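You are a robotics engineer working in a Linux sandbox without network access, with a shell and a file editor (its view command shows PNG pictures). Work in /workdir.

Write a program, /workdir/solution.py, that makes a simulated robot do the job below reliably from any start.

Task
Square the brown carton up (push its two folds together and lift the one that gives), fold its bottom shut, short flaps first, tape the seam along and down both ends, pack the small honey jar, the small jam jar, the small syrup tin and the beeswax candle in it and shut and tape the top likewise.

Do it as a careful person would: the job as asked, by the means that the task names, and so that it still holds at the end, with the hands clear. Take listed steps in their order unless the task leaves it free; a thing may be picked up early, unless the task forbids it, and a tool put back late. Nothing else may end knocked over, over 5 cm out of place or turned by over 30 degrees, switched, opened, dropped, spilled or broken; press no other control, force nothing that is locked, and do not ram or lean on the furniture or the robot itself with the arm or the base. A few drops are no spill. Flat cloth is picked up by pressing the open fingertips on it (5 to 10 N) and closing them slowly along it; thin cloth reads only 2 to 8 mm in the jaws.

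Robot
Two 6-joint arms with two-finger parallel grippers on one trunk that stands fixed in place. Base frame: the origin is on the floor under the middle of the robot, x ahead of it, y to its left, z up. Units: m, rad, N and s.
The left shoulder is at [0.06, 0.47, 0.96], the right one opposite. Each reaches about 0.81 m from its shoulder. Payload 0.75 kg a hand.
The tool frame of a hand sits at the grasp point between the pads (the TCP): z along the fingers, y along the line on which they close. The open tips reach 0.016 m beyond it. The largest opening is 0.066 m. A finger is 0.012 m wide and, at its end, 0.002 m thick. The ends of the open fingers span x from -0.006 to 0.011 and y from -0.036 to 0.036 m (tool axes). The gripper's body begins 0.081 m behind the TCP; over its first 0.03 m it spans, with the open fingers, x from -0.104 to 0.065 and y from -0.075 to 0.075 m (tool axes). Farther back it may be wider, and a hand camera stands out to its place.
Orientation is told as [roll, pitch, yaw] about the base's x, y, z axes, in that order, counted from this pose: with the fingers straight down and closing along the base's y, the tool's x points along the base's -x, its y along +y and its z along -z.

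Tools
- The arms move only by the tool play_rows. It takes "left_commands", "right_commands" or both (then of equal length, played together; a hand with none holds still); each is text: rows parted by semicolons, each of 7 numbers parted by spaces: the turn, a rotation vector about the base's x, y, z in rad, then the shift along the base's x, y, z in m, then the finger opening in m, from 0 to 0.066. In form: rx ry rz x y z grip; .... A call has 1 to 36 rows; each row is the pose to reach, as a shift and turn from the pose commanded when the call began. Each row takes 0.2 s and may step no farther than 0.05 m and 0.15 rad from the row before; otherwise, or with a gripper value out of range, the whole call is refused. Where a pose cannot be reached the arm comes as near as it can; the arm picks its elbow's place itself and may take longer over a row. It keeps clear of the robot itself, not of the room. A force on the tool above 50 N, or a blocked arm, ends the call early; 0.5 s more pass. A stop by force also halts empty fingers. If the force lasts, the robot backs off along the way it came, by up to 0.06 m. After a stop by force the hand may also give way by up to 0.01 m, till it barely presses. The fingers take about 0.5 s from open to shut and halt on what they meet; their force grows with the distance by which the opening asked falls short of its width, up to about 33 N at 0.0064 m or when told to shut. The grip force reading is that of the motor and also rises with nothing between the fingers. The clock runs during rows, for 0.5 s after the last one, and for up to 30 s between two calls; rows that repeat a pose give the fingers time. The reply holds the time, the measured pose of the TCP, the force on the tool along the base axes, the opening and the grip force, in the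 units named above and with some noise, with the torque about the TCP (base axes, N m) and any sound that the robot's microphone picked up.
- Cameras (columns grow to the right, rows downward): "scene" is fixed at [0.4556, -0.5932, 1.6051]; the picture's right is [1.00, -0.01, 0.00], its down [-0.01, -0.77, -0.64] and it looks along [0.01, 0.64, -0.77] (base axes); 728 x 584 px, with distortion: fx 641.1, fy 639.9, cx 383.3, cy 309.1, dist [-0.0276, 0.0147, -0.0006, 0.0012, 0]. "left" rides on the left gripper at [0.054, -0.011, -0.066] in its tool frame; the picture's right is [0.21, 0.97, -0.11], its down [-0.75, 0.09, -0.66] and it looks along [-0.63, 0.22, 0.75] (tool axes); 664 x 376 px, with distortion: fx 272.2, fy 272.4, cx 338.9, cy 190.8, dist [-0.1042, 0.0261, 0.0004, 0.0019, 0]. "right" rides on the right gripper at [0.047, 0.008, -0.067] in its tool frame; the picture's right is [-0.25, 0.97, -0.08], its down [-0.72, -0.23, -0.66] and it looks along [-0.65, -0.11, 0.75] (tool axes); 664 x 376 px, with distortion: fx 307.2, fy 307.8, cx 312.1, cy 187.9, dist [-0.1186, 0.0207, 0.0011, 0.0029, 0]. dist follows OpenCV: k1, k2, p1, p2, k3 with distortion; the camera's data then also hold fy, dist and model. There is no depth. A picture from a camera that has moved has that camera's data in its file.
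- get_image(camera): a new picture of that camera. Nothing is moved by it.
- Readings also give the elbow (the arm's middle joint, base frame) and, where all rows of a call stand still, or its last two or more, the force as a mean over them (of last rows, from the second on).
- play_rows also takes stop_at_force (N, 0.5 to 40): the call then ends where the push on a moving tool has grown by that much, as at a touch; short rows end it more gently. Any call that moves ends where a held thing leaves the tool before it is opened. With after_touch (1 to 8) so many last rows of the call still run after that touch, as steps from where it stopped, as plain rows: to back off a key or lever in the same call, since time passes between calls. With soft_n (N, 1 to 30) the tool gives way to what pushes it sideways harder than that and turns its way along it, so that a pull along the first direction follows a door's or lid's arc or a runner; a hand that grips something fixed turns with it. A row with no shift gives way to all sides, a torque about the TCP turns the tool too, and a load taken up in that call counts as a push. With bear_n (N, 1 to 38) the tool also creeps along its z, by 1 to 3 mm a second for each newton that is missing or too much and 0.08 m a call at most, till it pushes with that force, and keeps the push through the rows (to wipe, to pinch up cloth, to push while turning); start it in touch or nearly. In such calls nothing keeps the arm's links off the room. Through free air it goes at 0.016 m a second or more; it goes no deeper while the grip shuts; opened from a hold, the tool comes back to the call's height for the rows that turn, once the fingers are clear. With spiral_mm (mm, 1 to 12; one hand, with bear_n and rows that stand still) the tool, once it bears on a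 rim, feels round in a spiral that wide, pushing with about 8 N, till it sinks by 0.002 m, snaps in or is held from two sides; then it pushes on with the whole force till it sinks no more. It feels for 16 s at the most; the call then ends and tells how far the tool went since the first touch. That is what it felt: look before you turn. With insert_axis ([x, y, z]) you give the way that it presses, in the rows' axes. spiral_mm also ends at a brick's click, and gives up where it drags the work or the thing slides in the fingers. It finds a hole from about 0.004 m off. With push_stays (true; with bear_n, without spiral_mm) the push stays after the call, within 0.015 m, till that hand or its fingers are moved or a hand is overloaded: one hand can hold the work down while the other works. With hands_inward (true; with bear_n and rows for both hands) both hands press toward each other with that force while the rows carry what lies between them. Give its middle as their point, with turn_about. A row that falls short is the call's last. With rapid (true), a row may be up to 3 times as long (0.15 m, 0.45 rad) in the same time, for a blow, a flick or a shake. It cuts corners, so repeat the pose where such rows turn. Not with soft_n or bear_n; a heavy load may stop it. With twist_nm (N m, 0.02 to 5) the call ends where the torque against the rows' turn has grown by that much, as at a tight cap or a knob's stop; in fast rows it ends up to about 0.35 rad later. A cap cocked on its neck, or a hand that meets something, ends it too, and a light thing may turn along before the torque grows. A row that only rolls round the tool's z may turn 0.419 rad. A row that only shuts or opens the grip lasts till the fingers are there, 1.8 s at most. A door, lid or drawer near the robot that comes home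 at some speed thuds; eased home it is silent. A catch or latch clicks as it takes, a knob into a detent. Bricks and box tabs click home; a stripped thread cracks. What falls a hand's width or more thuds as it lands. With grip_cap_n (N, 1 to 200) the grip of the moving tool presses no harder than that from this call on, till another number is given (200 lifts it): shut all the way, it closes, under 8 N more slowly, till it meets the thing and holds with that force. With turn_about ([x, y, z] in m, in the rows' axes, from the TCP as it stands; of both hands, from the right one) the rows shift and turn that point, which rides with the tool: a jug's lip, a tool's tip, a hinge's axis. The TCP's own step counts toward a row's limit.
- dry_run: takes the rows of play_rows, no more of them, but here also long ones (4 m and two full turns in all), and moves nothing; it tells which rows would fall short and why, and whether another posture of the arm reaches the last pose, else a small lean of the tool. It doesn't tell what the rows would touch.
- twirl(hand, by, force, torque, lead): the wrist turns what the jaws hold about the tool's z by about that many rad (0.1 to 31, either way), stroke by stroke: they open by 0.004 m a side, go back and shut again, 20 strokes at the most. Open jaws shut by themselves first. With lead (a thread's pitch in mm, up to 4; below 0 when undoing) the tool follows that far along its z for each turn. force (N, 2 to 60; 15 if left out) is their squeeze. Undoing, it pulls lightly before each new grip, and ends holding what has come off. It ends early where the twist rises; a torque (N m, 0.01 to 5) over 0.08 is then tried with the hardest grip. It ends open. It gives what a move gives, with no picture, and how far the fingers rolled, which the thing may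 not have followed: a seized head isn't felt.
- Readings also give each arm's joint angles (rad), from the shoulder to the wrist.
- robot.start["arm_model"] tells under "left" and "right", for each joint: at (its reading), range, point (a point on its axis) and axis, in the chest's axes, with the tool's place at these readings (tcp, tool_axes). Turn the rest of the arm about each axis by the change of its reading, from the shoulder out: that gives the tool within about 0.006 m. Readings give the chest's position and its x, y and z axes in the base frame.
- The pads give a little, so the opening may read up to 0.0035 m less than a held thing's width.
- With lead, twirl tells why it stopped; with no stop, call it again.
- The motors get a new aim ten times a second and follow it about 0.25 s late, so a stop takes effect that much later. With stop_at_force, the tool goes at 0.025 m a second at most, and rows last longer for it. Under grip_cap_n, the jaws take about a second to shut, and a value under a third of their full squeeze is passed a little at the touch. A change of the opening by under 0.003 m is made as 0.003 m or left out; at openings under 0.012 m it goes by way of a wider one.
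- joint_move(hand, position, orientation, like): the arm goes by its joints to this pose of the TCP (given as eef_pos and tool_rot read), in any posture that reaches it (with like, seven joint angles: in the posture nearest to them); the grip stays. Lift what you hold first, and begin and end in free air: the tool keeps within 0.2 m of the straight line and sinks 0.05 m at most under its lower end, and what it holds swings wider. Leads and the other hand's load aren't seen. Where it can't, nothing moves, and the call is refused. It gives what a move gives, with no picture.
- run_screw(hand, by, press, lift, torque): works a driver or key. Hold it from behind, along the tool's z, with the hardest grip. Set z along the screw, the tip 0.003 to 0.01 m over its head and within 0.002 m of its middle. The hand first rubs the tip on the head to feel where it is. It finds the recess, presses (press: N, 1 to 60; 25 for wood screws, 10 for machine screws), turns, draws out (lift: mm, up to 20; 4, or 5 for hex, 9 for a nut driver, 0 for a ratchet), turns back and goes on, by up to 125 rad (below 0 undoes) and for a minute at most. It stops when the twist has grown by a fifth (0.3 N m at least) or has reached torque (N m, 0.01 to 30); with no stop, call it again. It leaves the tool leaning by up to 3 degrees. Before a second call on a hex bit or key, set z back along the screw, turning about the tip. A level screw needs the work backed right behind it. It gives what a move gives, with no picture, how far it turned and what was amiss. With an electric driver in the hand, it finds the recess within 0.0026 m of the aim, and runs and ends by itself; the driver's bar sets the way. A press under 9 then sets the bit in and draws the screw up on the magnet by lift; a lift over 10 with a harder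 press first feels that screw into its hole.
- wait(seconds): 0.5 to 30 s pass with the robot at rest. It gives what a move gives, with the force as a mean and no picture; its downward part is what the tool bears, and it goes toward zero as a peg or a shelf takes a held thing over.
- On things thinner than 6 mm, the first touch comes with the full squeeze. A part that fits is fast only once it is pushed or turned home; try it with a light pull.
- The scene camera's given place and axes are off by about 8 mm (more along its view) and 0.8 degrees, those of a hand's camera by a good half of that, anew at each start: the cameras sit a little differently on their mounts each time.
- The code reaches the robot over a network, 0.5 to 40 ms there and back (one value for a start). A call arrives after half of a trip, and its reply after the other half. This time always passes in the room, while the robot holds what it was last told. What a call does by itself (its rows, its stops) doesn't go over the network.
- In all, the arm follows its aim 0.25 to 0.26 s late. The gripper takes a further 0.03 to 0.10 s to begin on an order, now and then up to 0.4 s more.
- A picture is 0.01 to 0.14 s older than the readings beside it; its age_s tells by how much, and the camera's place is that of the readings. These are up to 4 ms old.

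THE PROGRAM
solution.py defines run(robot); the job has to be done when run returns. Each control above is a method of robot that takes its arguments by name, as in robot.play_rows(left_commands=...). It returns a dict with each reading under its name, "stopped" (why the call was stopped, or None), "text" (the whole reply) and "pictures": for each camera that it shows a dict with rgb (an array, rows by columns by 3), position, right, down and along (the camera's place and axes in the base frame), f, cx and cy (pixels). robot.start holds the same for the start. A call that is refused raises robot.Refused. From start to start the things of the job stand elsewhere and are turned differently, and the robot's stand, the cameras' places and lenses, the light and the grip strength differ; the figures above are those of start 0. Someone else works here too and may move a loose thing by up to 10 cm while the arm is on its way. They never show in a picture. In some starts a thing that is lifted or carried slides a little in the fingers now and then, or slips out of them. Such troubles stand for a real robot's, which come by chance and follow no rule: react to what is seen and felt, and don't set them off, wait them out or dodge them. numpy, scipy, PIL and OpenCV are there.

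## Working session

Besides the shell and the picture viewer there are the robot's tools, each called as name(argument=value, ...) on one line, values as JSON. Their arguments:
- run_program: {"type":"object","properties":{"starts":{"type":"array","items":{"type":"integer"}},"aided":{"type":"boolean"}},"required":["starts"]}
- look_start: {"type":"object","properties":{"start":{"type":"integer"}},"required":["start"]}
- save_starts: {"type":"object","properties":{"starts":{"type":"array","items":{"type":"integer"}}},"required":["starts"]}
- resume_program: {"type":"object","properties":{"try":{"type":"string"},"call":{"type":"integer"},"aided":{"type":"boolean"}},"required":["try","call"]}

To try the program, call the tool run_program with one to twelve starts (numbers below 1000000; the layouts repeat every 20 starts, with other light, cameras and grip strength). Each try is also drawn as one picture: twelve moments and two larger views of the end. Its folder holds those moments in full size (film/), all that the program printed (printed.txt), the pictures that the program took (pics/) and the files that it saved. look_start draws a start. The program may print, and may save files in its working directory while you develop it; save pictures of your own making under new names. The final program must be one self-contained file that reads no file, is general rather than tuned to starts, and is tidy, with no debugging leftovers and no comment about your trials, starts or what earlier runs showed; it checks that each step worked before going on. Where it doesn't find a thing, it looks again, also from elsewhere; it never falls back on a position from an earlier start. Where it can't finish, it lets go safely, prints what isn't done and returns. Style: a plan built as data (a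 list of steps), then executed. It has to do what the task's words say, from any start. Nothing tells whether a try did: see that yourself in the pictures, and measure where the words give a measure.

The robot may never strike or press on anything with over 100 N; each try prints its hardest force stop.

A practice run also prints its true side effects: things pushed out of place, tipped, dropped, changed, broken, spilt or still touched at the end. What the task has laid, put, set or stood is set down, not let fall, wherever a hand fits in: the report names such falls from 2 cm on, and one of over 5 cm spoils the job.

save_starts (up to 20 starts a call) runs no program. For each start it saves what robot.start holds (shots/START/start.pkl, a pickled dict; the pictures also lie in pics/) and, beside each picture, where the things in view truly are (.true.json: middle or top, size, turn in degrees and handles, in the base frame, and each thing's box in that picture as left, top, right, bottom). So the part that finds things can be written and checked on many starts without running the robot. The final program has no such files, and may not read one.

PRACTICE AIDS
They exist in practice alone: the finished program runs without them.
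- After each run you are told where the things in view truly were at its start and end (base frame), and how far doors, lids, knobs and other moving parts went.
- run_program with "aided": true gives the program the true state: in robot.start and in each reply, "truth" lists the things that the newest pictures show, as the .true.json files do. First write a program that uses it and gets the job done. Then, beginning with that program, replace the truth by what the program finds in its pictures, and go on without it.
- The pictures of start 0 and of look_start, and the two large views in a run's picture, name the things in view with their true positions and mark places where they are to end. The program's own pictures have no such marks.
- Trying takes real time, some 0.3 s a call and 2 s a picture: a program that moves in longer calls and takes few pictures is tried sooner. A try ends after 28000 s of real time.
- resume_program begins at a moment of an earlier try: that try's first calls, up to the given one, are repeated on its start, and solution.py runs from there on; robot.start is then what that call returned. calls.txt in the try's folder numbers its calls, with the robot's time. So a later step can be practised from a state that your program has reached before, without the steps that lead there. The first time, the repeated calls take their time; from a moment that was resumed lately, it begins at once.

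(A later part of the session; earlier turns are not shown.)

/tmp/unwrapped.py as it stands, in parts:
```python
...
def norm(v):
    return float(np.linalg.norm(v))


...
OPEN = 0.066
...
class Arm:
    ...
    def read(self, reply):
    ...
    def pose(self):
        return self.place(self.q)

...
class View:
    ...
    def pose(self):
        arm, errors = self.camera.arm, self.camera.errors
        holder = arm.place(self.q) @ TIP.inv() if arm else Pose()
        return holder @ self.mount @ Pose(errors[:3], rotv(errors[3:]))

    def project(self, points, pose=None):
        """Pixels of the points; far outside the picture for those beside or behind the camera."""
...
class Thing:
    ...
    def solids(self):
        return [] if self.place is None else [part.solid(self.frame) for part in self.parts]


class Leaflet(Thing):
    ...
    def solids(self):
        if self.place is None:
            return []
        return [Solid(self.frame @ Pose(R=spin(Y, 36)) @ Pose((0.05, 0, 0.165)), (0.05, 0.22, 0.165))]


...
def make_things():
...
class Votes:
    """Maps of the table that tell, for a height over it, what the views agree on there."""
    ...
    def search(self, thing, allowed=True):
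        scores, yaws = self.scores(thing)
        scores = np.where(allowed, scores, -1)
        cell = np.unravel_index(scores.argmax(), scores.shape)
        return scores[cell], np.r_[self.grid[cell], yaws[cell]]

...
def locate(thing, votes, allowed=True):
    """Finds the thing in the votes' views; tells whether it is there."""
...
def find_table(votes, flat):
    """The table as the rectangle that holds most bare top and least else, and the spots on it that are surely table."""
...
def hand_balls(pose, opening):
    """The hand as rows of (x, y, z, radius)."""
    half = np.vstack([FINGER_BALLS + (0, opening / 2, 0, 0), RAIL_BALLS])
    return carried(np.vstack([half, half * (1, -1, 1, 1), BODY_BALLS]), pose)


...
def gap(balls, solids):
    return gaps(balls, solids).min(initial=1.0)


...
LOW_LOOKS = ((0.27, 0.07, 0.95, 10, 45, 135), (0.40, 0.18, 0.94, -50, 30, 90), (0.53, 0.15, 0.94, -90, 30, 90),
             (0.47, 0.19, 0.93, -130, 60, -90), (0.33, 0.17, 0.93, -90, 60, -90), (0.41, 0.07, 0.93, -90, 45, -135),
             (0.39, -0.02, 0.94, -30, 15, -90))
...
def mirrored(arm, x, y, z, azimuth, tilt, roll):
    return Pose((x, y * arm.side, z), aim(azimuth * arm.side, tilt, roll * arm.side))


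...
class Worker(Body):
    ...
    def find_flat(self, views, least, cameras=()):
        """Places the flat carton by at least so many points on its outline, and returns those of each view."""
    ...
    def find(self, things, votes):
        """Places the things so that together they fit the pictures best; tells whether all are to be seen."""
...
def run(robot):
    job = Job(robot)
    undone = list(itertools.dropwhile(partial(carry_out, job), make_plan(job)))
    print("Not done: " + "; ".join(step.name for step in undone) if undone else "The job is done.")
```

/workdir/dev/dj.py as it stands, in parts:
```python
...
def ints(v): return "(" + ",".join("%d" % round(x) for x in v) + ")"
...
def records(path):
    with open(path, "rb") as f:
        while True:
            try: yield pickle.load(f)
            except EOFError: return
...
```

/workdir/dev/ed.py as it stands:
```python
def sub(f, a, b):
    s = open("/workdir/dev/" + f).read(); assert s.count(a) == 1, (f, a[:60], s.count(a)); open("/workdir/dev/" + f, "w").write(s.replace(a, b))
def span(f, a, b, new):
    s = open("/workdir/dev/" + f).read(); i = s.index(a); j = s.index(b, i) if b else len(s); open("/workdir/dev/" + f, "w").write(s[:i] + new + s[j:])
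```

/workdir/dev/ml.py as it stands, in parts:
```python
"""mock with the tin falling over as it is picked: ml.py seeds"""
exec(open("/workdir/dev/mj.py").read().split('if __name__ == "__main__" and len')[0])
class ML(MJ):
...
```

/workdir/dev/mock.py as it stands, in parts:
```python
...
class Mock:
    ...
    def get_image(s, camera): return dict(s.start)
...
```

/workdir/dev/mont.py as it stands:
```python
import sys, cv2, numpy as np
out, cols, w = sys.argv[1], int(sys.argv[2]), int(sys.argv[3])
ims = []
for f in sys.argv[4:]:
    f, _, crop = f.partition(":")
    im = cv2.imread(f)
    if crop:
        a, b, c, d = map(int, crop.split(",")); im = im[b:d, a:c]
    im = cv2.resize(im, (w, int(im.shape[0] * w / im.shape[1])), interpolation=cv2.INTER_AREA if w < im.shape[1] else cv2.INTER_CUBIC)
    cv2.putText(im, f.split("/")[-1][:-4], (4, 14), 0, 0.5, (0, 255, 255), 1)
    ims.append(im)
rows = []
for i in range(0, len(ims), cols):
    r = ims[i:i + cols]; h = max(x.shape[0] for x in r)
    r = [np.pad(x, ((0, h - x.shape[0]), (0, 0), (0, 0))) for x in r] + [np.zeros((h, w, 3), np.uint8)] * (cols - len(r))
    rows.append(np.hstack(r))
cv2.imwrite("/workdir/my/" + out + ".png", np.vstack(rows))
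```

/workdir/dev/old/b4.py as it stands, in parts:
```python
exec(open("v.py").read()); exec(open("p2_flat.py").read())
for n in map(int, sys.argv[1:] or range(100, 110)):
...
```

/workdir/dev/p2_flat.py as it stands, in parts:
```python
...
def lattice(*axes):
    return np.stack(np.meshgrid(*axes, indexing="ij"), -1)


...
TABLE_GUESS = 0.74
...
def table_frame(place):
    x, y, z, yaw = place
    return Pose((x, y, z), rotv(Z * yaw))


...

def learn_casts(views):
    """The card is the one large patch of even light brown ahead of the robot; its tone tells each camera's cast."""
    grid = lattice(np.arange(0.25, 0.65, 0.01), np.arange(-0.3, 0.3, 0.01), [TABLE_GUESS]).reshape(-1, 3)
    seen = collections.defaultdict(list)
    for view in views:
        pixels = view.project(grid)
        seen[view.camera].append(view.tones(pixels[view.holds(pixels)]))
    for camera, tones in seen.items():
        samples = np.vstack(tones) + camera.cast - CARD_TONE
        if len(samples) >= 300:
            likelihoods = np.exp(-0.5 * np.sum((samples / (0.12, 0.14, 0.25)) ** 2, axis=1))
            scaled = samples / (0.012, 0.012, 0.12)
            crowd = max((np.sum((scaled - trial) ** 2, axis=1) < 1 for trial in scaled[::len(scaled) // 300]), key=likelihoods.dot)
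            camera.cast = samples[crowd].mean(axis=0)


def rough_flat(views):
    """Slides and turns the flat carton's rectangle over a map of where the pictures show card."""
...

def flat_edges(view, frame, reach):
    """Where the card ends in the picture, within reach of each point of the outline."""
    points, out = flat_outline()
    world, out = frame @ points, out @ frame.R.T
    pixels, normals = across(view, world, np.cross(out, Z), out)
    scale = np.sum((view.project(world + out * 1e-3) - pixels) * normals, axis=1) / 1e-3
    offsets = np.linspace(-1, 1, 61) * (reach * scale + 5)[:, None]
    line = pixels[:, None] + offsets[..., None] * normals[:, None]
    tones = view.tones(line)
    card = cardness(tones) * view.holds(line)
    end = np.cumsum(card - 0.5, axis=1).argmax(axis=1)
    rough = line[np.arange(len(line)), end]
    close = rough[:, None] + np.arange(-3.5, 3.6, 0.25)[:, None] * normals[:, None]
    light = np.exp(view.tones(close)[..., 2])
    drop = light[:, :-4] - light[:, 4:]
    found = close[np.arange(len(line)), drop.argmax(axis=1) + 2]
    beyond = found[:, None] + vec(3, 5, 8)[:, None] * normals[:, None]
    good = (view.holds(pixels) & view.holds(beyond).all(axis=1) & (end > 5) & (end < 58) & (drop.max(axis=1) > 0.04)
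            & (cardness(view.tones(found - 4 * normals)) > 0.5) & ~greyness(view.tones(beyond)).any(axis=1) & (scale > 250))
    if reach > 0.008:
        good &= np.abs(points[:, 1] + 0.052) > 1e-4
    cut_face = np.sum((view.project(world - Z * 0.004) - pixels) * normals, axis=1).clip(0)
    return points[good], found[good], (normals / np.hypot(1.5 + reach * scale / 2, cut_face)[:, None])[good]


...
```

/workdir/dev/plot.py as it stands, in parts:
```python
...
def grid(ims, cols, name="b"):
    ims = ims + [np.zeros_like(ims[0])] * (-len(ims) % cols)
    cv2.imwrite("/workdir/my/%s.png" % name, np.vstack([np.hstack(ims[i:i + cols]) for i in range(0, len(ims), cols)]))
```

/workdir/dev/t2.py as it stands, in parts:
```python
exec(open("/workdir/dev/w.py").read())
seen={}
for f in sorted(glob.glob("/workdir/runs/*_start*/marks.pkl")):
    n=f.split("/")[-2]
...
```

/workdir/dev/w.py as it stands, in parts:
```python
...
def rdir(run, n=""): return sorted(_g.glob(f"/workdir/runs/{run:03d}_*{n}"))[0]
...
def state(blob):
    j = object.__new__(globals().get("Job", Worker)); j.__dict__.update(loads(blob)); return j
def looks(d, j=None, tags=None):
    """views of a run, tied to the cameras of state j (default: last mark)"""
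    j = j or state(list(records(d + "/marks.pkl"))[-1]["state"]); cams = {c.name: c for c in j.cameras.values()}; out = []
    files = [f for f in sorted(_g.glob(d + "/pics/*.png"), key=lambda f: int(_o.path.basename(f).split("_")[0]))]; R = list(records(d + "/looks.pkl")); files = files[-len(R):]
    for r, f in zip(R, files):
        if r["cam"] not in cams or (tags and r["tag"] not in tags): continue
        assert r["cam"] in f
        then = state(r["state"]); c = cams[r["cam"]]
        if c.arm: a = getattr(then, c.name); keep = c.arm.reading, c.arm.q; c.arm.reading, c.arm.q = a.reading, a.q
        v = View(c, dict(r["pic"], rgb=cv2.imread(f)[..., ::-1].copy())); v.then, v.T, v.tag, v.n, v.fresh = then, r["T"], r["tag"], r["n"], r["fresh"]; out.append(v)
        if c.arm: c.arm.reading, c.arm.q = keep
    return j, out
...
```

```bash
cd /workdir/dev; cat > e1.py <<'E'
from ed import *
span("p2_flat.py","def learn_casts(views):","    seen = collections.defaultdict(list)",'''def match_casts(views, spots):
    """Takes the commonest light brown on these spots for card, and sets each camera's cast by its tone."""
''')
sub("p2_flat.py","""        pixels = view.project(grid)
        seen[view.camera].append""","""        pixels = view.project(spots)
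        seen[view.camera].append""")
sub("p2_flat.py","def flat_edges(view, frame, reach):",'''def learn_casts(views):
    """Learns the casts from all that lies ahead of the robot, and again from where most pictures then show the carton."""
    match_casts(views, lattice(np.arange(0.25, 0.65, 0.01), np.arange(-0.3, 0.3, 0.01), [TABLE_GUESS]))
    _, place = rough_flat(views)
    match_casts(views, table_frame(place) @ lattice(np.arange(-0.11, 0.11, 0.008), np.arange(-0.26, 0.09, 0.008), [0.01]))


def flat_edges(view, frame, reach):''')
E
cp p2_flat.py old/p2_flat_e.py; PYTHONPATH=. python3 e1.py
cat > t3.py <<'E'
exec(open("/workdir/dev/w.py").read())
import multiprocessing as mp
LOG=[]
def note(*a): LOG.append(" ".join(map(str,a)))
def replay(d, gains={}):
    R=list(records(d+"/looks.pkl")); j=state(R[0]["state"]); j,V=looks(d,j,tags=["start"]); LOG.clear()
    n=17
    while n<len(V) and V[n].camera.name=="left": n+=1
    m=n
    while m<len(V) and m<n+8 and V[m].camera.name=="right": m+=1
    V=V[:m]
    j.items,j.gun,j.leaflet=make_things()
    for v in V:
        g=gains.get(v.camera.name)
        if g is not None: v.rgb=np.clip(v.rgb*np.array(g),0,255).astype(np.uint8); v.smooth=cv2.GaussianBlur(v.rgb.astype(np.float32),(0,0),0.8)
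    self=j; views=V
    try:
        learn_casts(V[:17]); votes=Votes(V[:17],j.level); l0=locate(j.leaflet,votes,votes.grid[...,0]>0.5)
        learn_casts(V)
        edges = self.find_flat(views, 600, list(self.cameras.values()))
        if not any(len(points) >= 55 and not view.camera.arm for view, (points, _, _) in zip(views, edges)):
            self.cameras.pop("scene", None); views = [view for view in views if view.camera.arm]
        per={c.name[0]:sum(len(e[0]) for v,e in zip(V,edges) if v.camera is c) for c in j.cameras.values()}
        self.level = self.flat.place[2]
        votes = Votes(views, self.level)
        self.table, self.spots = find_table(votes, self.flat.frame)
        l1=self.find([self.leaflet], votes)
        votes = Votes(views, self.level, self.leaflet.solids())
        ok=self.find([self.gun], votes), self.find(self.items, votes)
        return j,V,"%s %s leaf%d%d/%.2f table%s%s spots%d ok%s "%(LOG[-1],per,l0,l1,j.leaflet.score,ints(j.table.pose.p[:2]*100),ints(j.table.half[:2]*200),len(j.spots),ok)+" ".join("%s%.2f%s"%(t.name[:2],t.score,ints(t.place[:2]*1000) if t.place is not None else "") for t in (j.gun,*j.items))
    except Trouble as e: return j,V,"TROUBLE %s %s"%(e,LOG)
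if __name__=="__main__":
    j,V,t=replay(rdir(146,"973")); print(t,[c.cast for c in j.cameras.values()])
E
time python3 t3.py
```

```text
flat 0.34 1232 0.17 {'l': 342, 'r': 795, 's': 95} leaf11/0.94 table(52,-11)(50,120) spots1044 ok(True, True) ta0.86(496,-503) ho0.87(373,-335) ja0.78(672,-354) sy0.89(662,225) ca0.85(445,250) [array([-0.008, -0.075,  0.37 ]), array([-0.043,  0.027,  0.018]), array([0.049, 0.076, 0.115])]
real	0m24.823s
user	0m27.384s
sys	0m0.710s
```

```bash
cd /workdir/dev; cat > t4.py <<'E'
__name__="x"; exec(open("/workdir/dev/t3.py").read())
cv2.setNumThreads(1)
part=int(sys.argv[1]); D=[os.path.dirname(f) for r in (123,125,126,132) for f in sorted(glob.glob("/workdir/runs/%d_start*/looks.pkl"%r))]
for i,d in enumerate(D):
    if i%2!=part: continue
    rng=np.random.default_rng(i+int(sys.argv[2])); j0=state(next(records(d+"/marks.pkl"))["state"]); gains={}; want={}
    for c in j0.cameras.values():
        w=np.array([0.005,0.012,0.063])+rng.normal(size=3)*np.array([0.055,0.058,0.088])*2.2; e=w-c.cast; want[c.name[0]]=ints(w*100)
        gains[c.name]=np.exp([e[2]+e[0],e[2],e[2]-e[1]])
    j,V,t=replay(d,gains)
    if t.startswith("TROUBLE"): print(d[-3:],*want.values(),t,[ints(c.cast*100) for c in j.cameras.values()],flush=True); continue
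    err=[norm((a.place-b.place)[:2])*1000 if a.place is not None else 999 for a,b in zip((j.flat,j.leaflet,j.gun,*j.items),(j0.flat,j0.leaflet,j0.gun,*j0.items))]
    print(d[-3:],*want.values(),t.split(" table")[0][5:].replace("'",""),"sp%d/%d"%(len(j.spots),len(j0.spots)),ints(err),"min%.2f"%min(t.score for t in (j.gun,*j.items)),flush=True)
E
export OMP_NUM_THREADS=1; (python3 t4.py 0 0 > o0.txt 2>&1 & python3 t4.py 1 0 > o1.txt 2>&1; wait); cat o0.txt o1.txt
```

```text
832 (2,0,19) (2,-6,13) (16,13,-7) 0.43 1464 0.16 {l: 527, r: 637, s: 300} leaf11/0.98 sp1734/1737 (0,0,0,0,0,0,0) min0.93
851 (3,-5,-2) (-29,24,28) (-3,11,12) 0.44 1452 0.21 {l: 529, r: 734, s: 189} leaf01/0.97 sp2148/2204 (0,9,0,0,0,0,0) min0.83
861 (-7,-1,39) (8,-20,6) (-7,3,-25) 0.35 1601 0.17 {l: 671, r: 763, s: 167} leaf01/0.97 sp2465/2438 (0,3,0,0,0,0,0) min0.82
864 (13,24,-43) (-1,14,32) (8,20,12) 0.40 1823 0.22 {l: 730, r: 849, s: 244} leaf01/0.99 sp2105/2101 (0,7,1,0,0,0,0) min0.57
869 (-21,-16,-20) (-4,-28,3) (-11,13,25) 0.44 1362 0.15 {l: 541, r: 526, s: 295} leaf11/0.98 sp1279/1538 (0,3,999,0,0,0,0) min0.42
826 (-13,-8,-9) (4,-2,9) (11,12,15) 0.44 1659 0.16 {l: 708, r: 603, s: 348} leaf11/0.98 sp2056/2069 (0,11,0,0,0,0,0) min0.90
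864 (0,15,21) (9,22,-17) (-7,-16,4) 0.41 1868 0.21 {l: 734, r: 890, s: 244} leaf01/0.99 sp2104/2100 (0,6,0,0,0,0,0) min0.58
885 (9,-11,-24) (-35,-3,30) (1,8,26) 0.47 1888 0.16 {l: 598, r: 942, s: 348} leaf11/0.92 sp1927/1956 (0,7,0,0,0,0,0) min0.94
893 (-7,9,26) (13,24,-1) (7,-3,-21) 0.42 1283 0.16 {l: 559, r: 573, s: 151} leaf11/0.97 sp1944/1961 (0,3,0,0,0,0,0) min0.89
899 (-5,-13,19) (-13,27,24) (-4,8,38) 0.45 1331 0.15 {l: 478, r: 579, s: 274} leaf11/0.97 sp1932/1990 (0,13,0,0,0,0,0) min0.84
942 (-4,17,33) (4,6,-3) (-11,-10,-13) 0.42 1495 0.15 {l: 548, r: 615, s: 332} leaf11/0.99 sp2145/2148 (0,3,1,0,0,0,0) min0.84
947 (-16,-14,-19) (-7,20,-25) (12,17,-1) 0.42 1747 0.19 {l: 612, r: 797, s: 338} leaf01/0.90 sp2080/2103 (0,3,1,0,0,0,0) min0.80
950 (17,6,-16) (-2,-3,2) (8,-15,25) 0.45 1403 0.15 {l: 602, r: 530, s: 271} leaf01/0.96 sp2096/2168 (0,13,0,0,0,0,0) min0.91
954 (-23,-37,29) (19,18,-2) (0,-3,33) 0.44 1719 0.16 {l: 737, r: 716, s: 266} leaf00/0.54 sp1972/2051 (0,999,1,0,0,0,0) min0.84
957 (-14,3,2) (-6,5,24) (0,-14,14) 0.37 1446 0.20 {l: 573, r: 604, s: 269} leaf01/0.98 sp2035/2037 (0,4,0,0,0,0,0) min0.88
843 (5,12,13) (-15,13,15) (-6,9,13) 0.42 1480 0.16 {l: 770, r: 486, s: 224} leaf11/0.98 sp1877/1864 (0,0,0,0,0,0,0) min0.83
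860 (25,-31,14) (-6,-5,2) (-24,-2,-10) 0.32 1379 0.18 {l: 292, r: 721, s: 366} leaf11/0.80 sp2071/2104 (1,13,1,1,0,1,0) min0.77
862 (-9,-16,1) (6,16,8) (-6,-9,21) 0.45 1519 0.17 {l: 584, r: 623, s: 312} leaf11/0.99 sp2218/2226 (0,3,0,0,0,0,0) min0.86
867 (1,5,1) (-10,-5,-13) (1,18,-3) 0.43 1809 0.16 {l: 724, r: 740, s: 345} leaf01/0.97 sp2166/2165 (0,3,0,0,0,0,0) min0.87
870 (-9,4,-26) (8,16,-2) (6,4,-1) 0.43 1494 0.15 {l: 562, r: 610, s: 322} leaf11/0.97 sp2064/2054 (0,6,0,0,0,0,0) min0.87
860 (1,19,30) (-6,-3,-4) (7,0,21) 0.43 1597 0.17 {l: 514, r: 717, s: 366} leaf11/0.95 sp2078/2107 (0,0,0,0,0,0,0) min0.78
883 (23,-38,25) (1,18,14) (23,2,-4) 0.26 1330 0.17 {l: 454, r: 580, s: 296} leaf00/0.14 sp394/2005 (0,999,0,0,0,999,0) min0.26
888 (-17,-11,14) (-6,8,22) (-17,14,-5) 0.39 1622 0.18 {l: 640, r: 725, s: 257} leaf11/0.94 sp1817/1818 (0,7,0,0,0,0,0) min0.93
896 (14,6,-4) (-15,-23,7) (-9,-10,2) 0.43 1548 0.17 {l: 618, r: 636, s: 294} leaf11/0.96 sp1935/2001 (0,13,0,0,0,0,0) min0.92
941 (-4,14,14) (-7,10,-22) (8,-6,19) 0.31 1570 0.19 {l: 565, r: 710, s: 295} leaf01/0.86 sp1568/1550 (0,3,0,0,0,0,0) min0.73
944 (5,20,-28) (21,1,-9) (-9,-13,2) 0.39 1790 0.22 {l: 698, r: 732, s: 360} leaf11/0.91 sp2061/2027 (0,3,0,0,0,0,0) min0.71
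949 (7,4,5) (-28,7,-35) (12,9,22) 0.47 1285 0.14 {l: 509, r: 571, s: 205} leaf11/0.96 sp1910/1906 (0,0,1,0,0,0,0) min0.88
951 (5,1,-4) (-27,1,24) (13,-6,49) 0.36 1219 0.20 {l: 477, r: 580, s: 162} leaf11/0.92 sp1392/1930 (0,0,0,0,0,0,0) min0.88
955 (16,11,25) (-13,12,3) (-2,15,-2) 0.27 1119 0.16 {l: 220, r: 660, s: 239} leaf11/0.96 sp1976/2035 (1,0,0,0,1,1,1) min0.90
```

```bash
cd /workdir/dev; cat > t5.py <<'E'
__name__="x"; exec(open("/workdir/dev/t3.py").read())
cv2.setNumThreads(1)
part=int(sys.argv[1]); D=[os.path.dirname(f) for r in (123,125,126,132) for f in sorted(glob.glob("/workdir/runs/%d_start*/looks.pkl"%r))]
for i,d in enumerate(D):
    if i%2!=part: continue
    j0=state(next(records(d+"/marks.pkl"))["state"])
    R=next(records(d+"/looks.pkl")); j=state(R["state"]); j,V=looks(d,j,tags=["start"]); V=V[:17]; j.items,j.gun,j.leaflet=make_things()
    learn_casts(V); votes=Votes(V,j.level); ok=locate(j.leaflet,votes,votes.grid[...,0]>0.5); s,p=votes.search(j.leaflet,votes.grid[...,0]>0.5)
    g=min(gap(hand_balls(mirrored(a,*pl),OPEN),j0.leaflet.solids()) for a in j0.arms for pl in LOW_LOOKS)
    print(d[-3:],"%.2f"%s,ints((p-j0.leaflet.place)*(1000,1000,1000,57)),"gap%.0f"%(g*1000),"dc%.3f"%max(np.abs(a.cast-b.cast)[:2].max() for a,b in zip(j.cameras.values(),j0.cameras.values())),end=" | ",flush=True)
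E
export OMP_NUM_THREADS=1; (python3 t5.py 0 0 > o0.txt 2>&1 & python3 t5.py 1 0 > o1.txt 2>&1; wait); cat o0.txt o1.txt
```

```text
832 0.89 (-15,-3,8,0) gap268 dc0.001 | 851 0.48 (222,-552,-5,3) gap111 dc0.005 | 861 0.53 (-12,33,10,-3) gap137 dc0.004 | 864 0.59 (6,-78,-4,-3) gap150 dc0.002 | 869 0.98 (-12,18,-1,0) gap98 dc0.003 | 826 0.87 (-6,12,3,3) gap171 dc0.002 | 864 0.58 (9,-84,-5,-3) gap148 dc0.002 | 885 0.99 (21,-21,-2,0) gap140 dc0.003 | 893 0.99 (15,-18,6,0) gap134 dc0.002 | 899 0.96 (-15,18,2,-3) gap133 dc0.001 | 942 0.95 (27,0,7,-3) gap103 dc0.004 | 947 0.52 (-9,12,0,0) gap116 dc0.002 | 950 0.54 (-18,12,0,-6) gap143 dc0.004 | 954 0.76 (9,24,6,0) gap109 dc0.003 | 957 0.43 (-21,42,6,-6) gap185 dc0.001 | 843 0.64 (-6,21,4,0) gap159 dc0.002 | 860 0.92 (9,-12,-3,0) gap150 dc0.004 | 862 1.00 (18,-9,8,0) gap105 dc0.001 | 867 0.51 (-6,6,-1,3) gap121 dc0.004 | 870 0.79 (-33,18,1,-3) gap146 dc0.005 | 860 0.91 (15,-21,-3,0) gap147 dc0.004 | 883 0.76 (-12,3,4,0) gap163 dc0.002 | 888 0.61 (-6,6,10,0) gap146 dc0.002 | 896 0.94 (-6,-15,9,0) gap136 dc0.004 | 941 0.38 (-12,-60,10,-3) gap136 dc0.001 | 944 0.60 (3,-30,-6,-3) gap147 dc0.003 | 949 0.97 (-18,9,-1,0) gap98 dc0.007 | 951 0.64 (231,-510,-5,6) gap105 dc0.004 | 955 0.67 (-3,18,10,0) gap226 dc0.002 | 
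```

```bash
cd /workdir/runs; ls -d 1[0-4]?_start* | wc -l; grep -l "tape.*\(left the tool\|left the fingers\)" */printed.txt | while read f; do echo $f $(wc -l < $f) $(tail -1 $f | cut -c1-50); done
```

```text
192
098_start311/printed.txt 5 NOT DONE tape:top
102_start405/printed.txt 4 NOT DONE tape
107_start717/printed.txt 3 reached clear
114_start807/printed.txt 2 The job is done.
128_start933/printed.txt 2 The job is done.
138_start961/printed.txt 2 The job is done.
145_start978/printed.txt 7 Not done: tape the top; take the hands clear
145_start979/printed.txt 4 The job is done.
```

```bash
cd /workdir/dev; sed -n 40,312p p0_core.py
```

```text
def wrap(angle):
    return (angle + np.pi) % (2 * np.pi) - np.pi


def rotv(v):
    return cv2.Rodrigues(np.asarray(v, float))[0]


def logr(turn):
    return Rotation.from_matrix(turn).as_rotvec()


def spin(axis, degrees):
    return rotv(axis * rad(degrees))


def heading(v):
    return deg(math.atan2(v[1], v[0]))


def aim(azimuth, tilt, roll=0.0):
    """Tool axes: fingers tilted from straight down toward the azimuth, rolled about themselves."""
    return spin(Z, azimuth) @ spin(-Y, tilt) @ DOWN @ spin(Z, roll)


class Pose:
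    """A rigid frame."""

    def __init__(self, p=(0, 0, 0), R=np.eye(3)):
        self.p, self.R = np.array(p, float), R

    def __matmul__(self, other):
        if isinstance(other, Pose):
            return Pose(self.p + self.R @ other.p, self.R @ other.R)
        return self.p + np.asarray(other, float) @ self.R.T

    def __add__(self, shift):
        return Pose(self.p + shift, self.R)

    def inv(self):
        return Pose(-self.p @ self.R, self.R.T)

    def blend(self, other, share):
        return Pose(self.p + share * (other.p - self.p), rotv(share * logr(other.R @ self.R.T)) @ self.R)


# ---------------------------------------------------------------- arms

UPPER_ARM, FOREARM, WRIST_TO_TCP, CRANK = 0.30585, 0.3, 0.1998, 0.19595
JOINT_LOW = vec(-3.0, -1.75, 0.33, -3.0, -1.80, -3.02)
JOINT_HIGH = vec(3.0, 1.20, 3.05, 3.0, 2.17, 3.02)
JOINT_PACE = vec(0.07, 0.07, 0.08, 0.11, 0.11, 0.13)
JOINT_SWEEP = vec(0.6, 0.6, 0.45, 0.2, 0.22, 0.12)
RELAXED = vec(0, 0, 1.6, 0, 1.2, 0)
JOINT_SAG = vec(0, 0.041, 0.025, 0.08, 0.03, 0)
JOINT_DRAG = vec(0.003, 0.007, 0.009, 0.0027, 0.0045, 0.0036)
JOINT_DRAG_BY_LEVER = vec(0, 0.023, 0, 0, 0, 0)
JOINT_STIFFNESS = vec(200, 265, 227, 30, 60, 20)
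LEAST_BEND = 0.16
OPEN = 0.066
TIP = Pose((0.0025, 0, 0.016))


class Arm:
    """One arm. Its poses are those of the point between the fingertips, as they truly lie."""

    def __init__(self, name, start):
        self.name = name
        self.side = 1 if name == "left" else -1
        self.shoulder = vec(0.06, 0.47 * self.side, 0.96)
        self.errors = np.zeros(12)
        self.load = (0.0, np.zeros(3))
        self.bulk = np.zeros((0, 4))
        self.read(start)
        self.hold_here()
        self.grip = min(self.width, OPEN) if start[name + "_gripper_force"] < 4 else 0.0

    def read(self, reply):
        name = self.name
        self.reading = Pose(reply[name + "_eef_pos"],
                            Rotation.from_euler("xyz", reply[name + "_tool_rot"]).as_matrix() @ DOWN)
        near = np.array(reply[name + "_joint angles"])[[0, 1, 3, 4, 5, 6]]
        near[[0, 3, 5]] *= -self.side
        self.q = self.solve(self.reading, near) if abs(near[4]) > 0.3 and near[2] > 0.6 else near
        self.force = np.array(reply[name + "_contact_force"])
        self.width = reply[name + "_grip_width"]

    def hold_here(self):
        """After a stop the robot holds the arm by an aim of its own, which is only roughly known till the next swing."""
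        self.q_sent, self.lead, self.adrift = self.q, np.zeros(6), True
        self.sent = self.command(self.q)

    def levers(self, q, point):
        """The arm of a weight at this point of the tool about each joint."""
        height = (self.chain(q) @ point)[2]
        return np.array([height - (self.chain(q + d) @ point)[2] for d in np.eye(6) * 1e-5]) / 1e-5

    def command(self, q):
        """Takes q as the next aim; returns the pose to ask for, ahead of the joints' friction and sag."""
        self.lead = np.clip(self.lead + (q - self.q_sent) / 0.0015, -1, 1)
        self.q_sent = q
        own = self.levers(q, vec(0, 0, -0.11))
        sag = JOINT_SAG * own + self.load[0] * self.levers(q, self.load[1]) / JOINT_STIFFNESS
        return self.chain(q - sag + self.lead * (JOINT_DRAG + JOINT_DRAG_BY_LEVER * np.abs(own)))

    def chain(self, q):
        """The TCP as the motors would read it at these joint angles."""
        waist = rotv(Z * q[0])
        forearm = waist @ rotv(Y * (q[1] + q[2]))
        R = forearm @ rotv(Z * q[3]) @ rotv(Y * q[4]) @ rotv(Z * q[5])
        upper = waist @ vec(math.sin(q[1] + CRANK), 0, math.cos(q[1] + CRANK))
        return Pose(self.shoulder + upper * UPPER_ARM + forearm[:, 2] * FOREARM + R[:, 2] * WRIST_TO_TCP, R)

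    def solve(self, tcp, near):
        wrist = tcp.p - tcp.R[:, 2] * WRIST_TO_TCP - self.shoulder
        d = min(max(norm(wrist), 0.05), UPPER_ARM + FOREARM - 1e-5)
        waist = math.atan2(wrist[1], wrist[0])
        lift = (math.atan2(norm(wrist[:2]), wrist[2]) - CRANK
                - math.acos((UPPER_ARM ** 2 + d * d - FOREARM ** 2) / (2 * UPPER_ARM * d)))
        elbow = CRANK + math.acos((d * d - UPPER_ARM ** 2 - FOREARM ** 2) / (2 * UPPER_ARM * FOREARM))
        M = (rotv(Z * waist) @ rotv(Y * (lift + elbow))).T @ tcp.R
        twist, bend = math.atan2(M[1, 2], M[0, 2]), math.acos(min(1.0, max(-1.0, M[2, 2])))
        roll = math.atan2(M[2, 1], -M[2, 0])
        if near[4] < 0:
            twist, bend, roll = wrap(twist + np.pi), -bend, wrap(roll + np.pi)
        return vec(waist, lift, elbow, twist, bend, roll)

    def place(self, q, errors=None):
        """The true fingertip pose at these joint readings."""
        e = self.errors if errors is None else errors
        return self.chain(q + e[:6]) @ Pose(R=rotv(e[6:9])) @ TIP + e[9:12]

    def joints(self, pose, near=RELAXED):
        e = self.errors
        return self.solve((pose + -e[9:12]) @ TIP.inv() @ Pose(R=rotv(-e[6:9])), near) - e[:6]

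    def pressing(self, pose, force, point=(0, 0, 0)):
        """The aim that makes the soft joints push with this force where the tool's point is stopped at the pose."""
        q = self.joints(pose, self.q_sent)
        torque = np.array([(self.place(q + d) @ point - self.place(q) @ point) @ force for d in np.eye(6) * 1e-5]) / 1e-5
        return self.place(q + torque / JOINT_STIFFNESS)

    def strain(self, q):
        """The torque that the arm's weight and its load put on the shoulder."""
        own = 6.05 * math.sin(q[1] + 0.165) + 3.43 * math.sin(q[1] + q[2])
        return own + self.load[0] * self.levers(q, self.load[1])[1]

    @property
    def pose(self):
        return self.place(self.q)

    @property
    def goal(self):
        return self.place(self.q_sent)

    @property
    def has_card(self):
        return 0.001 < self.width < 0.006


def waypoint(point, pose, opening):
    """The point as a pair of pose and opening; what it leaves out stays as it was."""
    return point if isinstance(point, tuple) else (point, opening) if isinstance(point, Pose) else (pose, point)


class Body:
    """Both arms, moved through lists of waypoints: poses, openings, or (pose, opening) pairs."""

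    heard = ""
    # The share of their force that the hard pushes are given; each stop by force lowers it.
    firmness = 1.0

    def __init__(self, robot):
        self.robot = robot
        self.left, self.right = (Arm(name, robot.start) for name in HANDS)
        self.arms = (self.left, self.right)
        self.reply = robot.start

    def go(self, paths, step=0.03, turn=0.12, by_joints=False):
        """Plays the paths in step with each other."""
        rows = {arm: [] for arm in paths}
        now = {arm: (arm.goal, arm.q_sent, arm.grip) for arm in paths}
        for i in range(max(map(len, paths.values()))):
            ends = {arm: waypoint(path[min(i, len(path) - 1)], now[arm][0], now[arm][2]) for arm, path in paths.items()}
            count = max(math.ceil(max(norm(end.p - now[arm][0].p) / step,
                                      norm(logr(end.R @ now[arm][0].R.T)) / turn, 1) - 1e-3)
                        for arm, (end, _) in ends.items())
            for _ in range(8):
                legs = {arm: self.leg(arm, *now[arm][:2], ends[arm][0], count, by_joints) for arm in paths}
                haste = max(self.haste(arm, [now[arm][1]] + leg) for arm, leg in legs.items())
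                if haste <= 1:
                    break
                count = math.ceil(count * min(haste, 1.6))
            else:
                raise Trouble("a path passes a posture that the wrist cannot follow")
            for arm, leg in legs.items():
                rows[arm] += [(q, ends[arm][1]) for q in leg]
                now[arm] = (ends[arm][0], leg[-1], ends[arm][1])
        self.play(rows)

    @staticmethod
    def leg(arm, start, q, end, count, by_joints):
        leg = []
        last = arm.joints(end, q) if by_joints else None
        for i in range(1, count + 1):
            if by_joints:
                leg.append(q + (last - q) * i / count)
            else:
                leg.append(arm.joints(start.blend(end, i / count), leg[-1] if leg else q))
            if (np.any(leg[-1] < np.minimum(JOINT_LOW, q - 1e-3)) or np.any(leg[-1] > np.maximum(JOINT_HIGH, q + 1e-3))
                    or abs(leg[-1][4]) < min(LEAST_BEND, abs(q[4]) - 1e-3)):
                raise Trouble(f"the {arm.name} arm does not reach {end.p.round(3)} (joints {leg[-1].round(2)})")
        return leg

    @staticmethod
    def haste(arm, leg):
        """The largest step of a leg, as a share of what one row may take."""
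        poses = [arm.chain(q) for q in leg]
        return max([np.abs(np.diff(leg, axis=0) / (2 * JOINT_PACE)).max()]
                   + [max(norm(b.p - a.p) / 0.047, norm(logr(b.R @ a.R.T)) / 0.143) for a, b in zip(poses, poses[1:])])

    def play(self, rows):
        arms = list(rows)
        table = [[(arm.sent, arm.grip) for arm in arms]]
        for row in zip(*rows.values()):
            last, new = table[-1], [(arm.command(q), grip) for arm, (q, grip) in zip(arms, row)]
            parts = max(math.ceil(max(norm(b.p - a.p) / 0.049, norm(logr(b.R @ a.R.T)) / 0.147, 1))
                        for (a, _), (b, _) in zip(last, new))
            table += [[(a.blend(b, (i + 1) / parts), grip) for (a, _), (b, grip) in zip(last, new)] for i in range(parts)]
        for first in range(1, len(table), 36):
            commands = {}
            for arm, path in zip(arms, zip(*table[first:first + 36])):
                commands[arm.name + "_commands"] = "; ".join(
                    " ".join(f"{n:.5f}" for n in (*logr(pose.R @ arm.sent.R.T), *(pose.p - arm.sent.p), grip))
                    for pose, grip in path)
                arm.sent, arm.grip = path[-1]
            self.take(self.robot.play_rows(**commands))

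    def swing(self, arm, pose, near=RELAXED):
        """Goes by the joints, also into another posture of the wrist."""
        q = arm.joints(pose, near)
        arm.sent, arm.adrift = arm.command(q), False
        like = np.insert(q * vec(-arm.side, 1, 1, -arm.side, 1, -arm.side), 2, 0)
        self.take(self.robot.joint_move(hand=arm.name, position=arm.sent.p.tolist(), like=like.tolist(),
                                        orientation=Rotation.from_matrix(arm.sent.R @ DOWN).as_euler("xyz").tolist()))

    def take(self, reply):
        self.reply = reply
        self.heard += "".join(line for line in reply["text"].splitlines() if line.startswith("heard"))
        for arm in self.arms:
            arm.read(reply)
        if reply["stopped"]:
            self.firmness *= 0.87 if "force" in reply["stopped"] else 1
            for arm in self.arms:
                arm.hold_here()
            raise Trouble(f"the move was {reply['stopped']}")

    def settle(self, targets, tolerance=0.002, tries=3):
        """Trims the commands till the soft arms truly stand at their targets."""
        for _ in range(tries):
            paths = {}
            for arm, target in targets.items():
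                shift, turn = target.p - arm.pose.p, logr(target.R @ arm.pose.R.T)
                if norm(shift) > 0.04:
                    raise Trouble(f"the {arm.name} hand is held up")
                if norm(shift) > tolerance or norm(turn) > 12 * tolerance:
                    paths[arm] = [Pose(arm.goal.p + 0.9 * shift, rotv(0.8 * turn) @ arm.goal.R)]
            if not paths:
                return
            self.go(paths)
```

```bash
cd /workdir/dev; python3 - <<'E'
import glob,os,subprocess
out=[]
for d in "107_start717 114_start807 128_start933 138_start961 145_start979 145_start978".split():
    F=sorted(glob.glob(f"/workdir/runs/{d}/pics/*.png"),key=lambda f:int(os.path.basename(f).split("_")[0])); N=[(int(os.path.basename(f).split("_")[0]),f.split("_")[-1][0]) for f in F]
    for i in range(40,len(N)-2):
        if N[i][1]=="s" and N[i][0]-N[i-1][0]>1 and N[i+1][1]=="r" and N[i+2][1]=="r":
            k=max(m for m in range(i) if N[m][1]=="s"); print(d,N[k-1:i+4]); out+=[F[k]+":150,0,728,400",F[i]+":150,0,728,400"]
subprocess.run(["python3","mont.py","a","4","440",*out])
E
```

```text
107_start717 [(462, 'l'), (463, 's'), (501, 's'), (504, 'r'), (506, 'r'), (509, 'l')]
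114_start807 [(421, 'r'), (422, 's'), (431, 's'), (434, 'r'), (436, 'r'), (439, 'l')]
128_start933 [(459, 'l'), (460, 's'), (505, 's'), (508, 'r'), (510, 'r'), (513, 'l')]
138_start961 [(202, 'l'), (203, 's'), (260, 's'), (263, 'r'), (265, 'r'), (268, 'l')]
145_start979 [(533, 'l'), (534, 's'), (573, 's'), (576, 'r'), (578, 'r'), (581, 'l')]
145_start978 [(465, 'l'), (466, 's'), (475, 's'), (477, 'r'), (479, 'r'), (481, 'r')]
```

View /workdir/my/a.png

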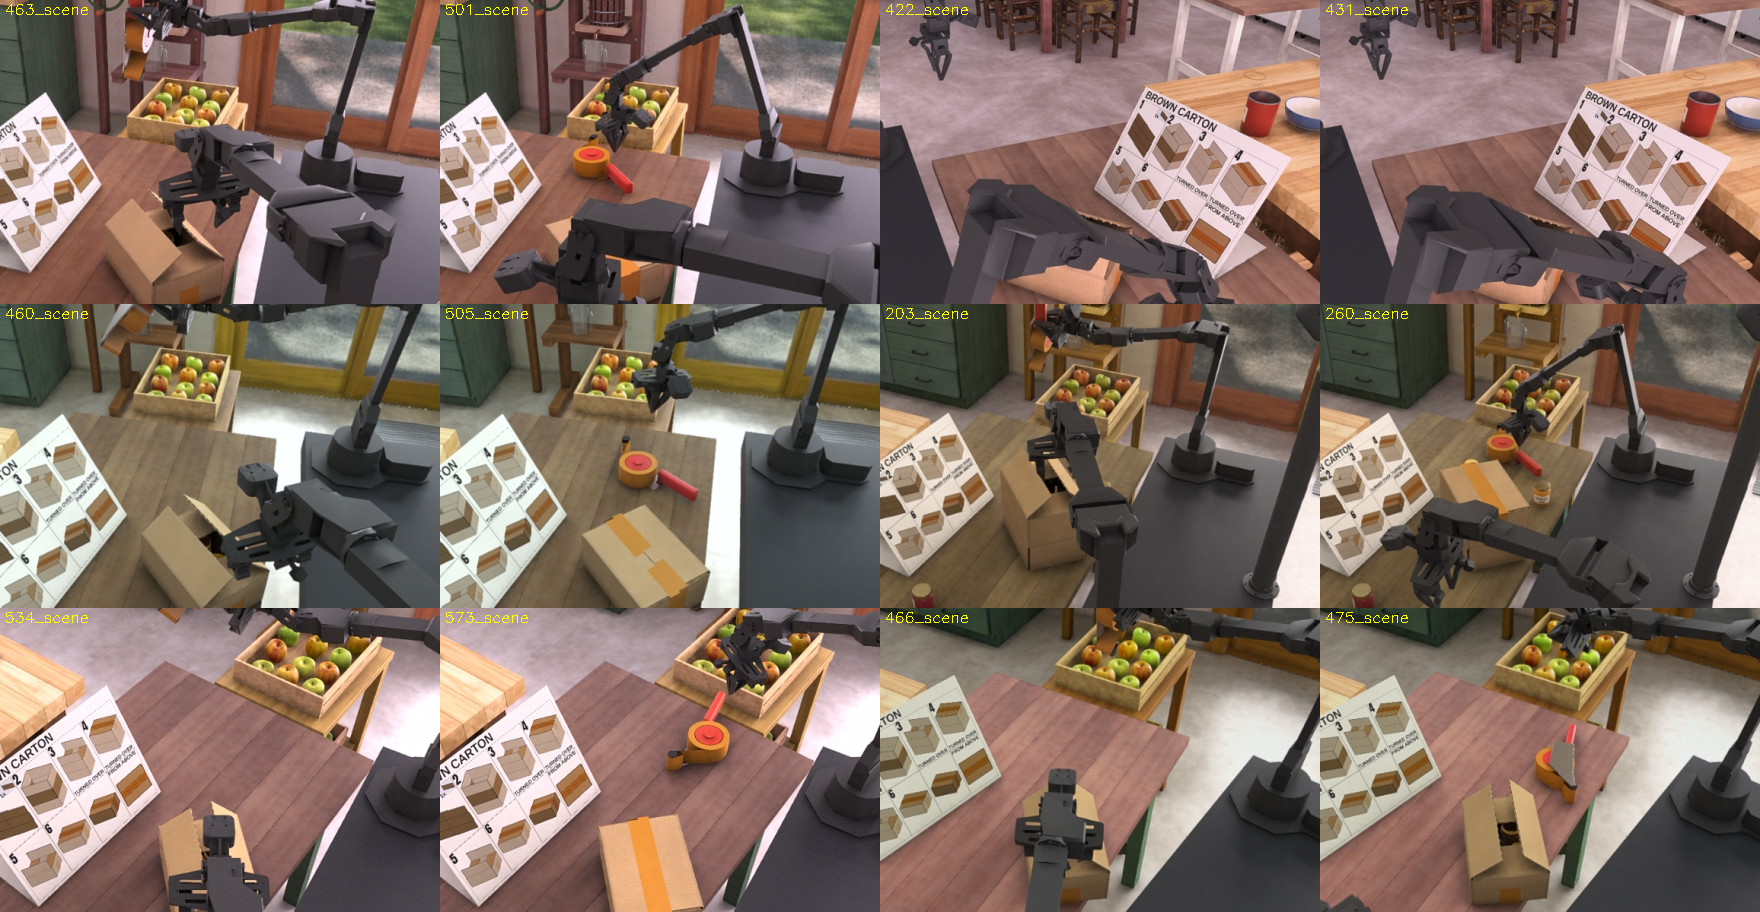

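```bash
cd /workdir/dev; sed -n 425,450p ../runs/145_start978/calls.txt | tr '\n' ';'; python3 mont.py a 4 440 ../runs/145_start978/pics/455_right.png ../runs/145_start978/pics/466_scene.png:380,0,600,130 $(ls ../runs/145_start978/pics/*_scene.png | sed -n '10,17p' | sed 's/$/:380,0,600,130/') ../runs/145_start978/pics/465_left.png; cat > ../solution.py <<'E'
def run(robot):
    s=robot.start; print({k:s[k] for k in s if k.startswith("right")})
    for c in ("right","scene"): robot.get_image(camera=c)
E
```

```text
425 883.3 s play_rows;426 891.1 s play_rows;427 892.0 s play_rows;428 893.4 s joint_move;429 896.2 s play_rows;430 896.2 s get_image;431 896.2 s get_image;432 899.9 s play_rows;433 900.7 s play_rows;434 903.4 s play_rows;435 904.2 s joint_move;436 904.9 s play_rows;437 906.9 s play_rows;438 907.6 s joint_move;439 909.0 s joint_move;440 909.0 s get_image;441 911.6 s play_rows;442 911.6 s get_image;443 913.1 s play_rows;444 913.2 s get_image;445 915.4 s play_rows;446 915.4 s get_image;447 917.4 s play_rows;448 917.4 s get_image;449 919.9 s play_rows;450 919.9 s get_image;
```

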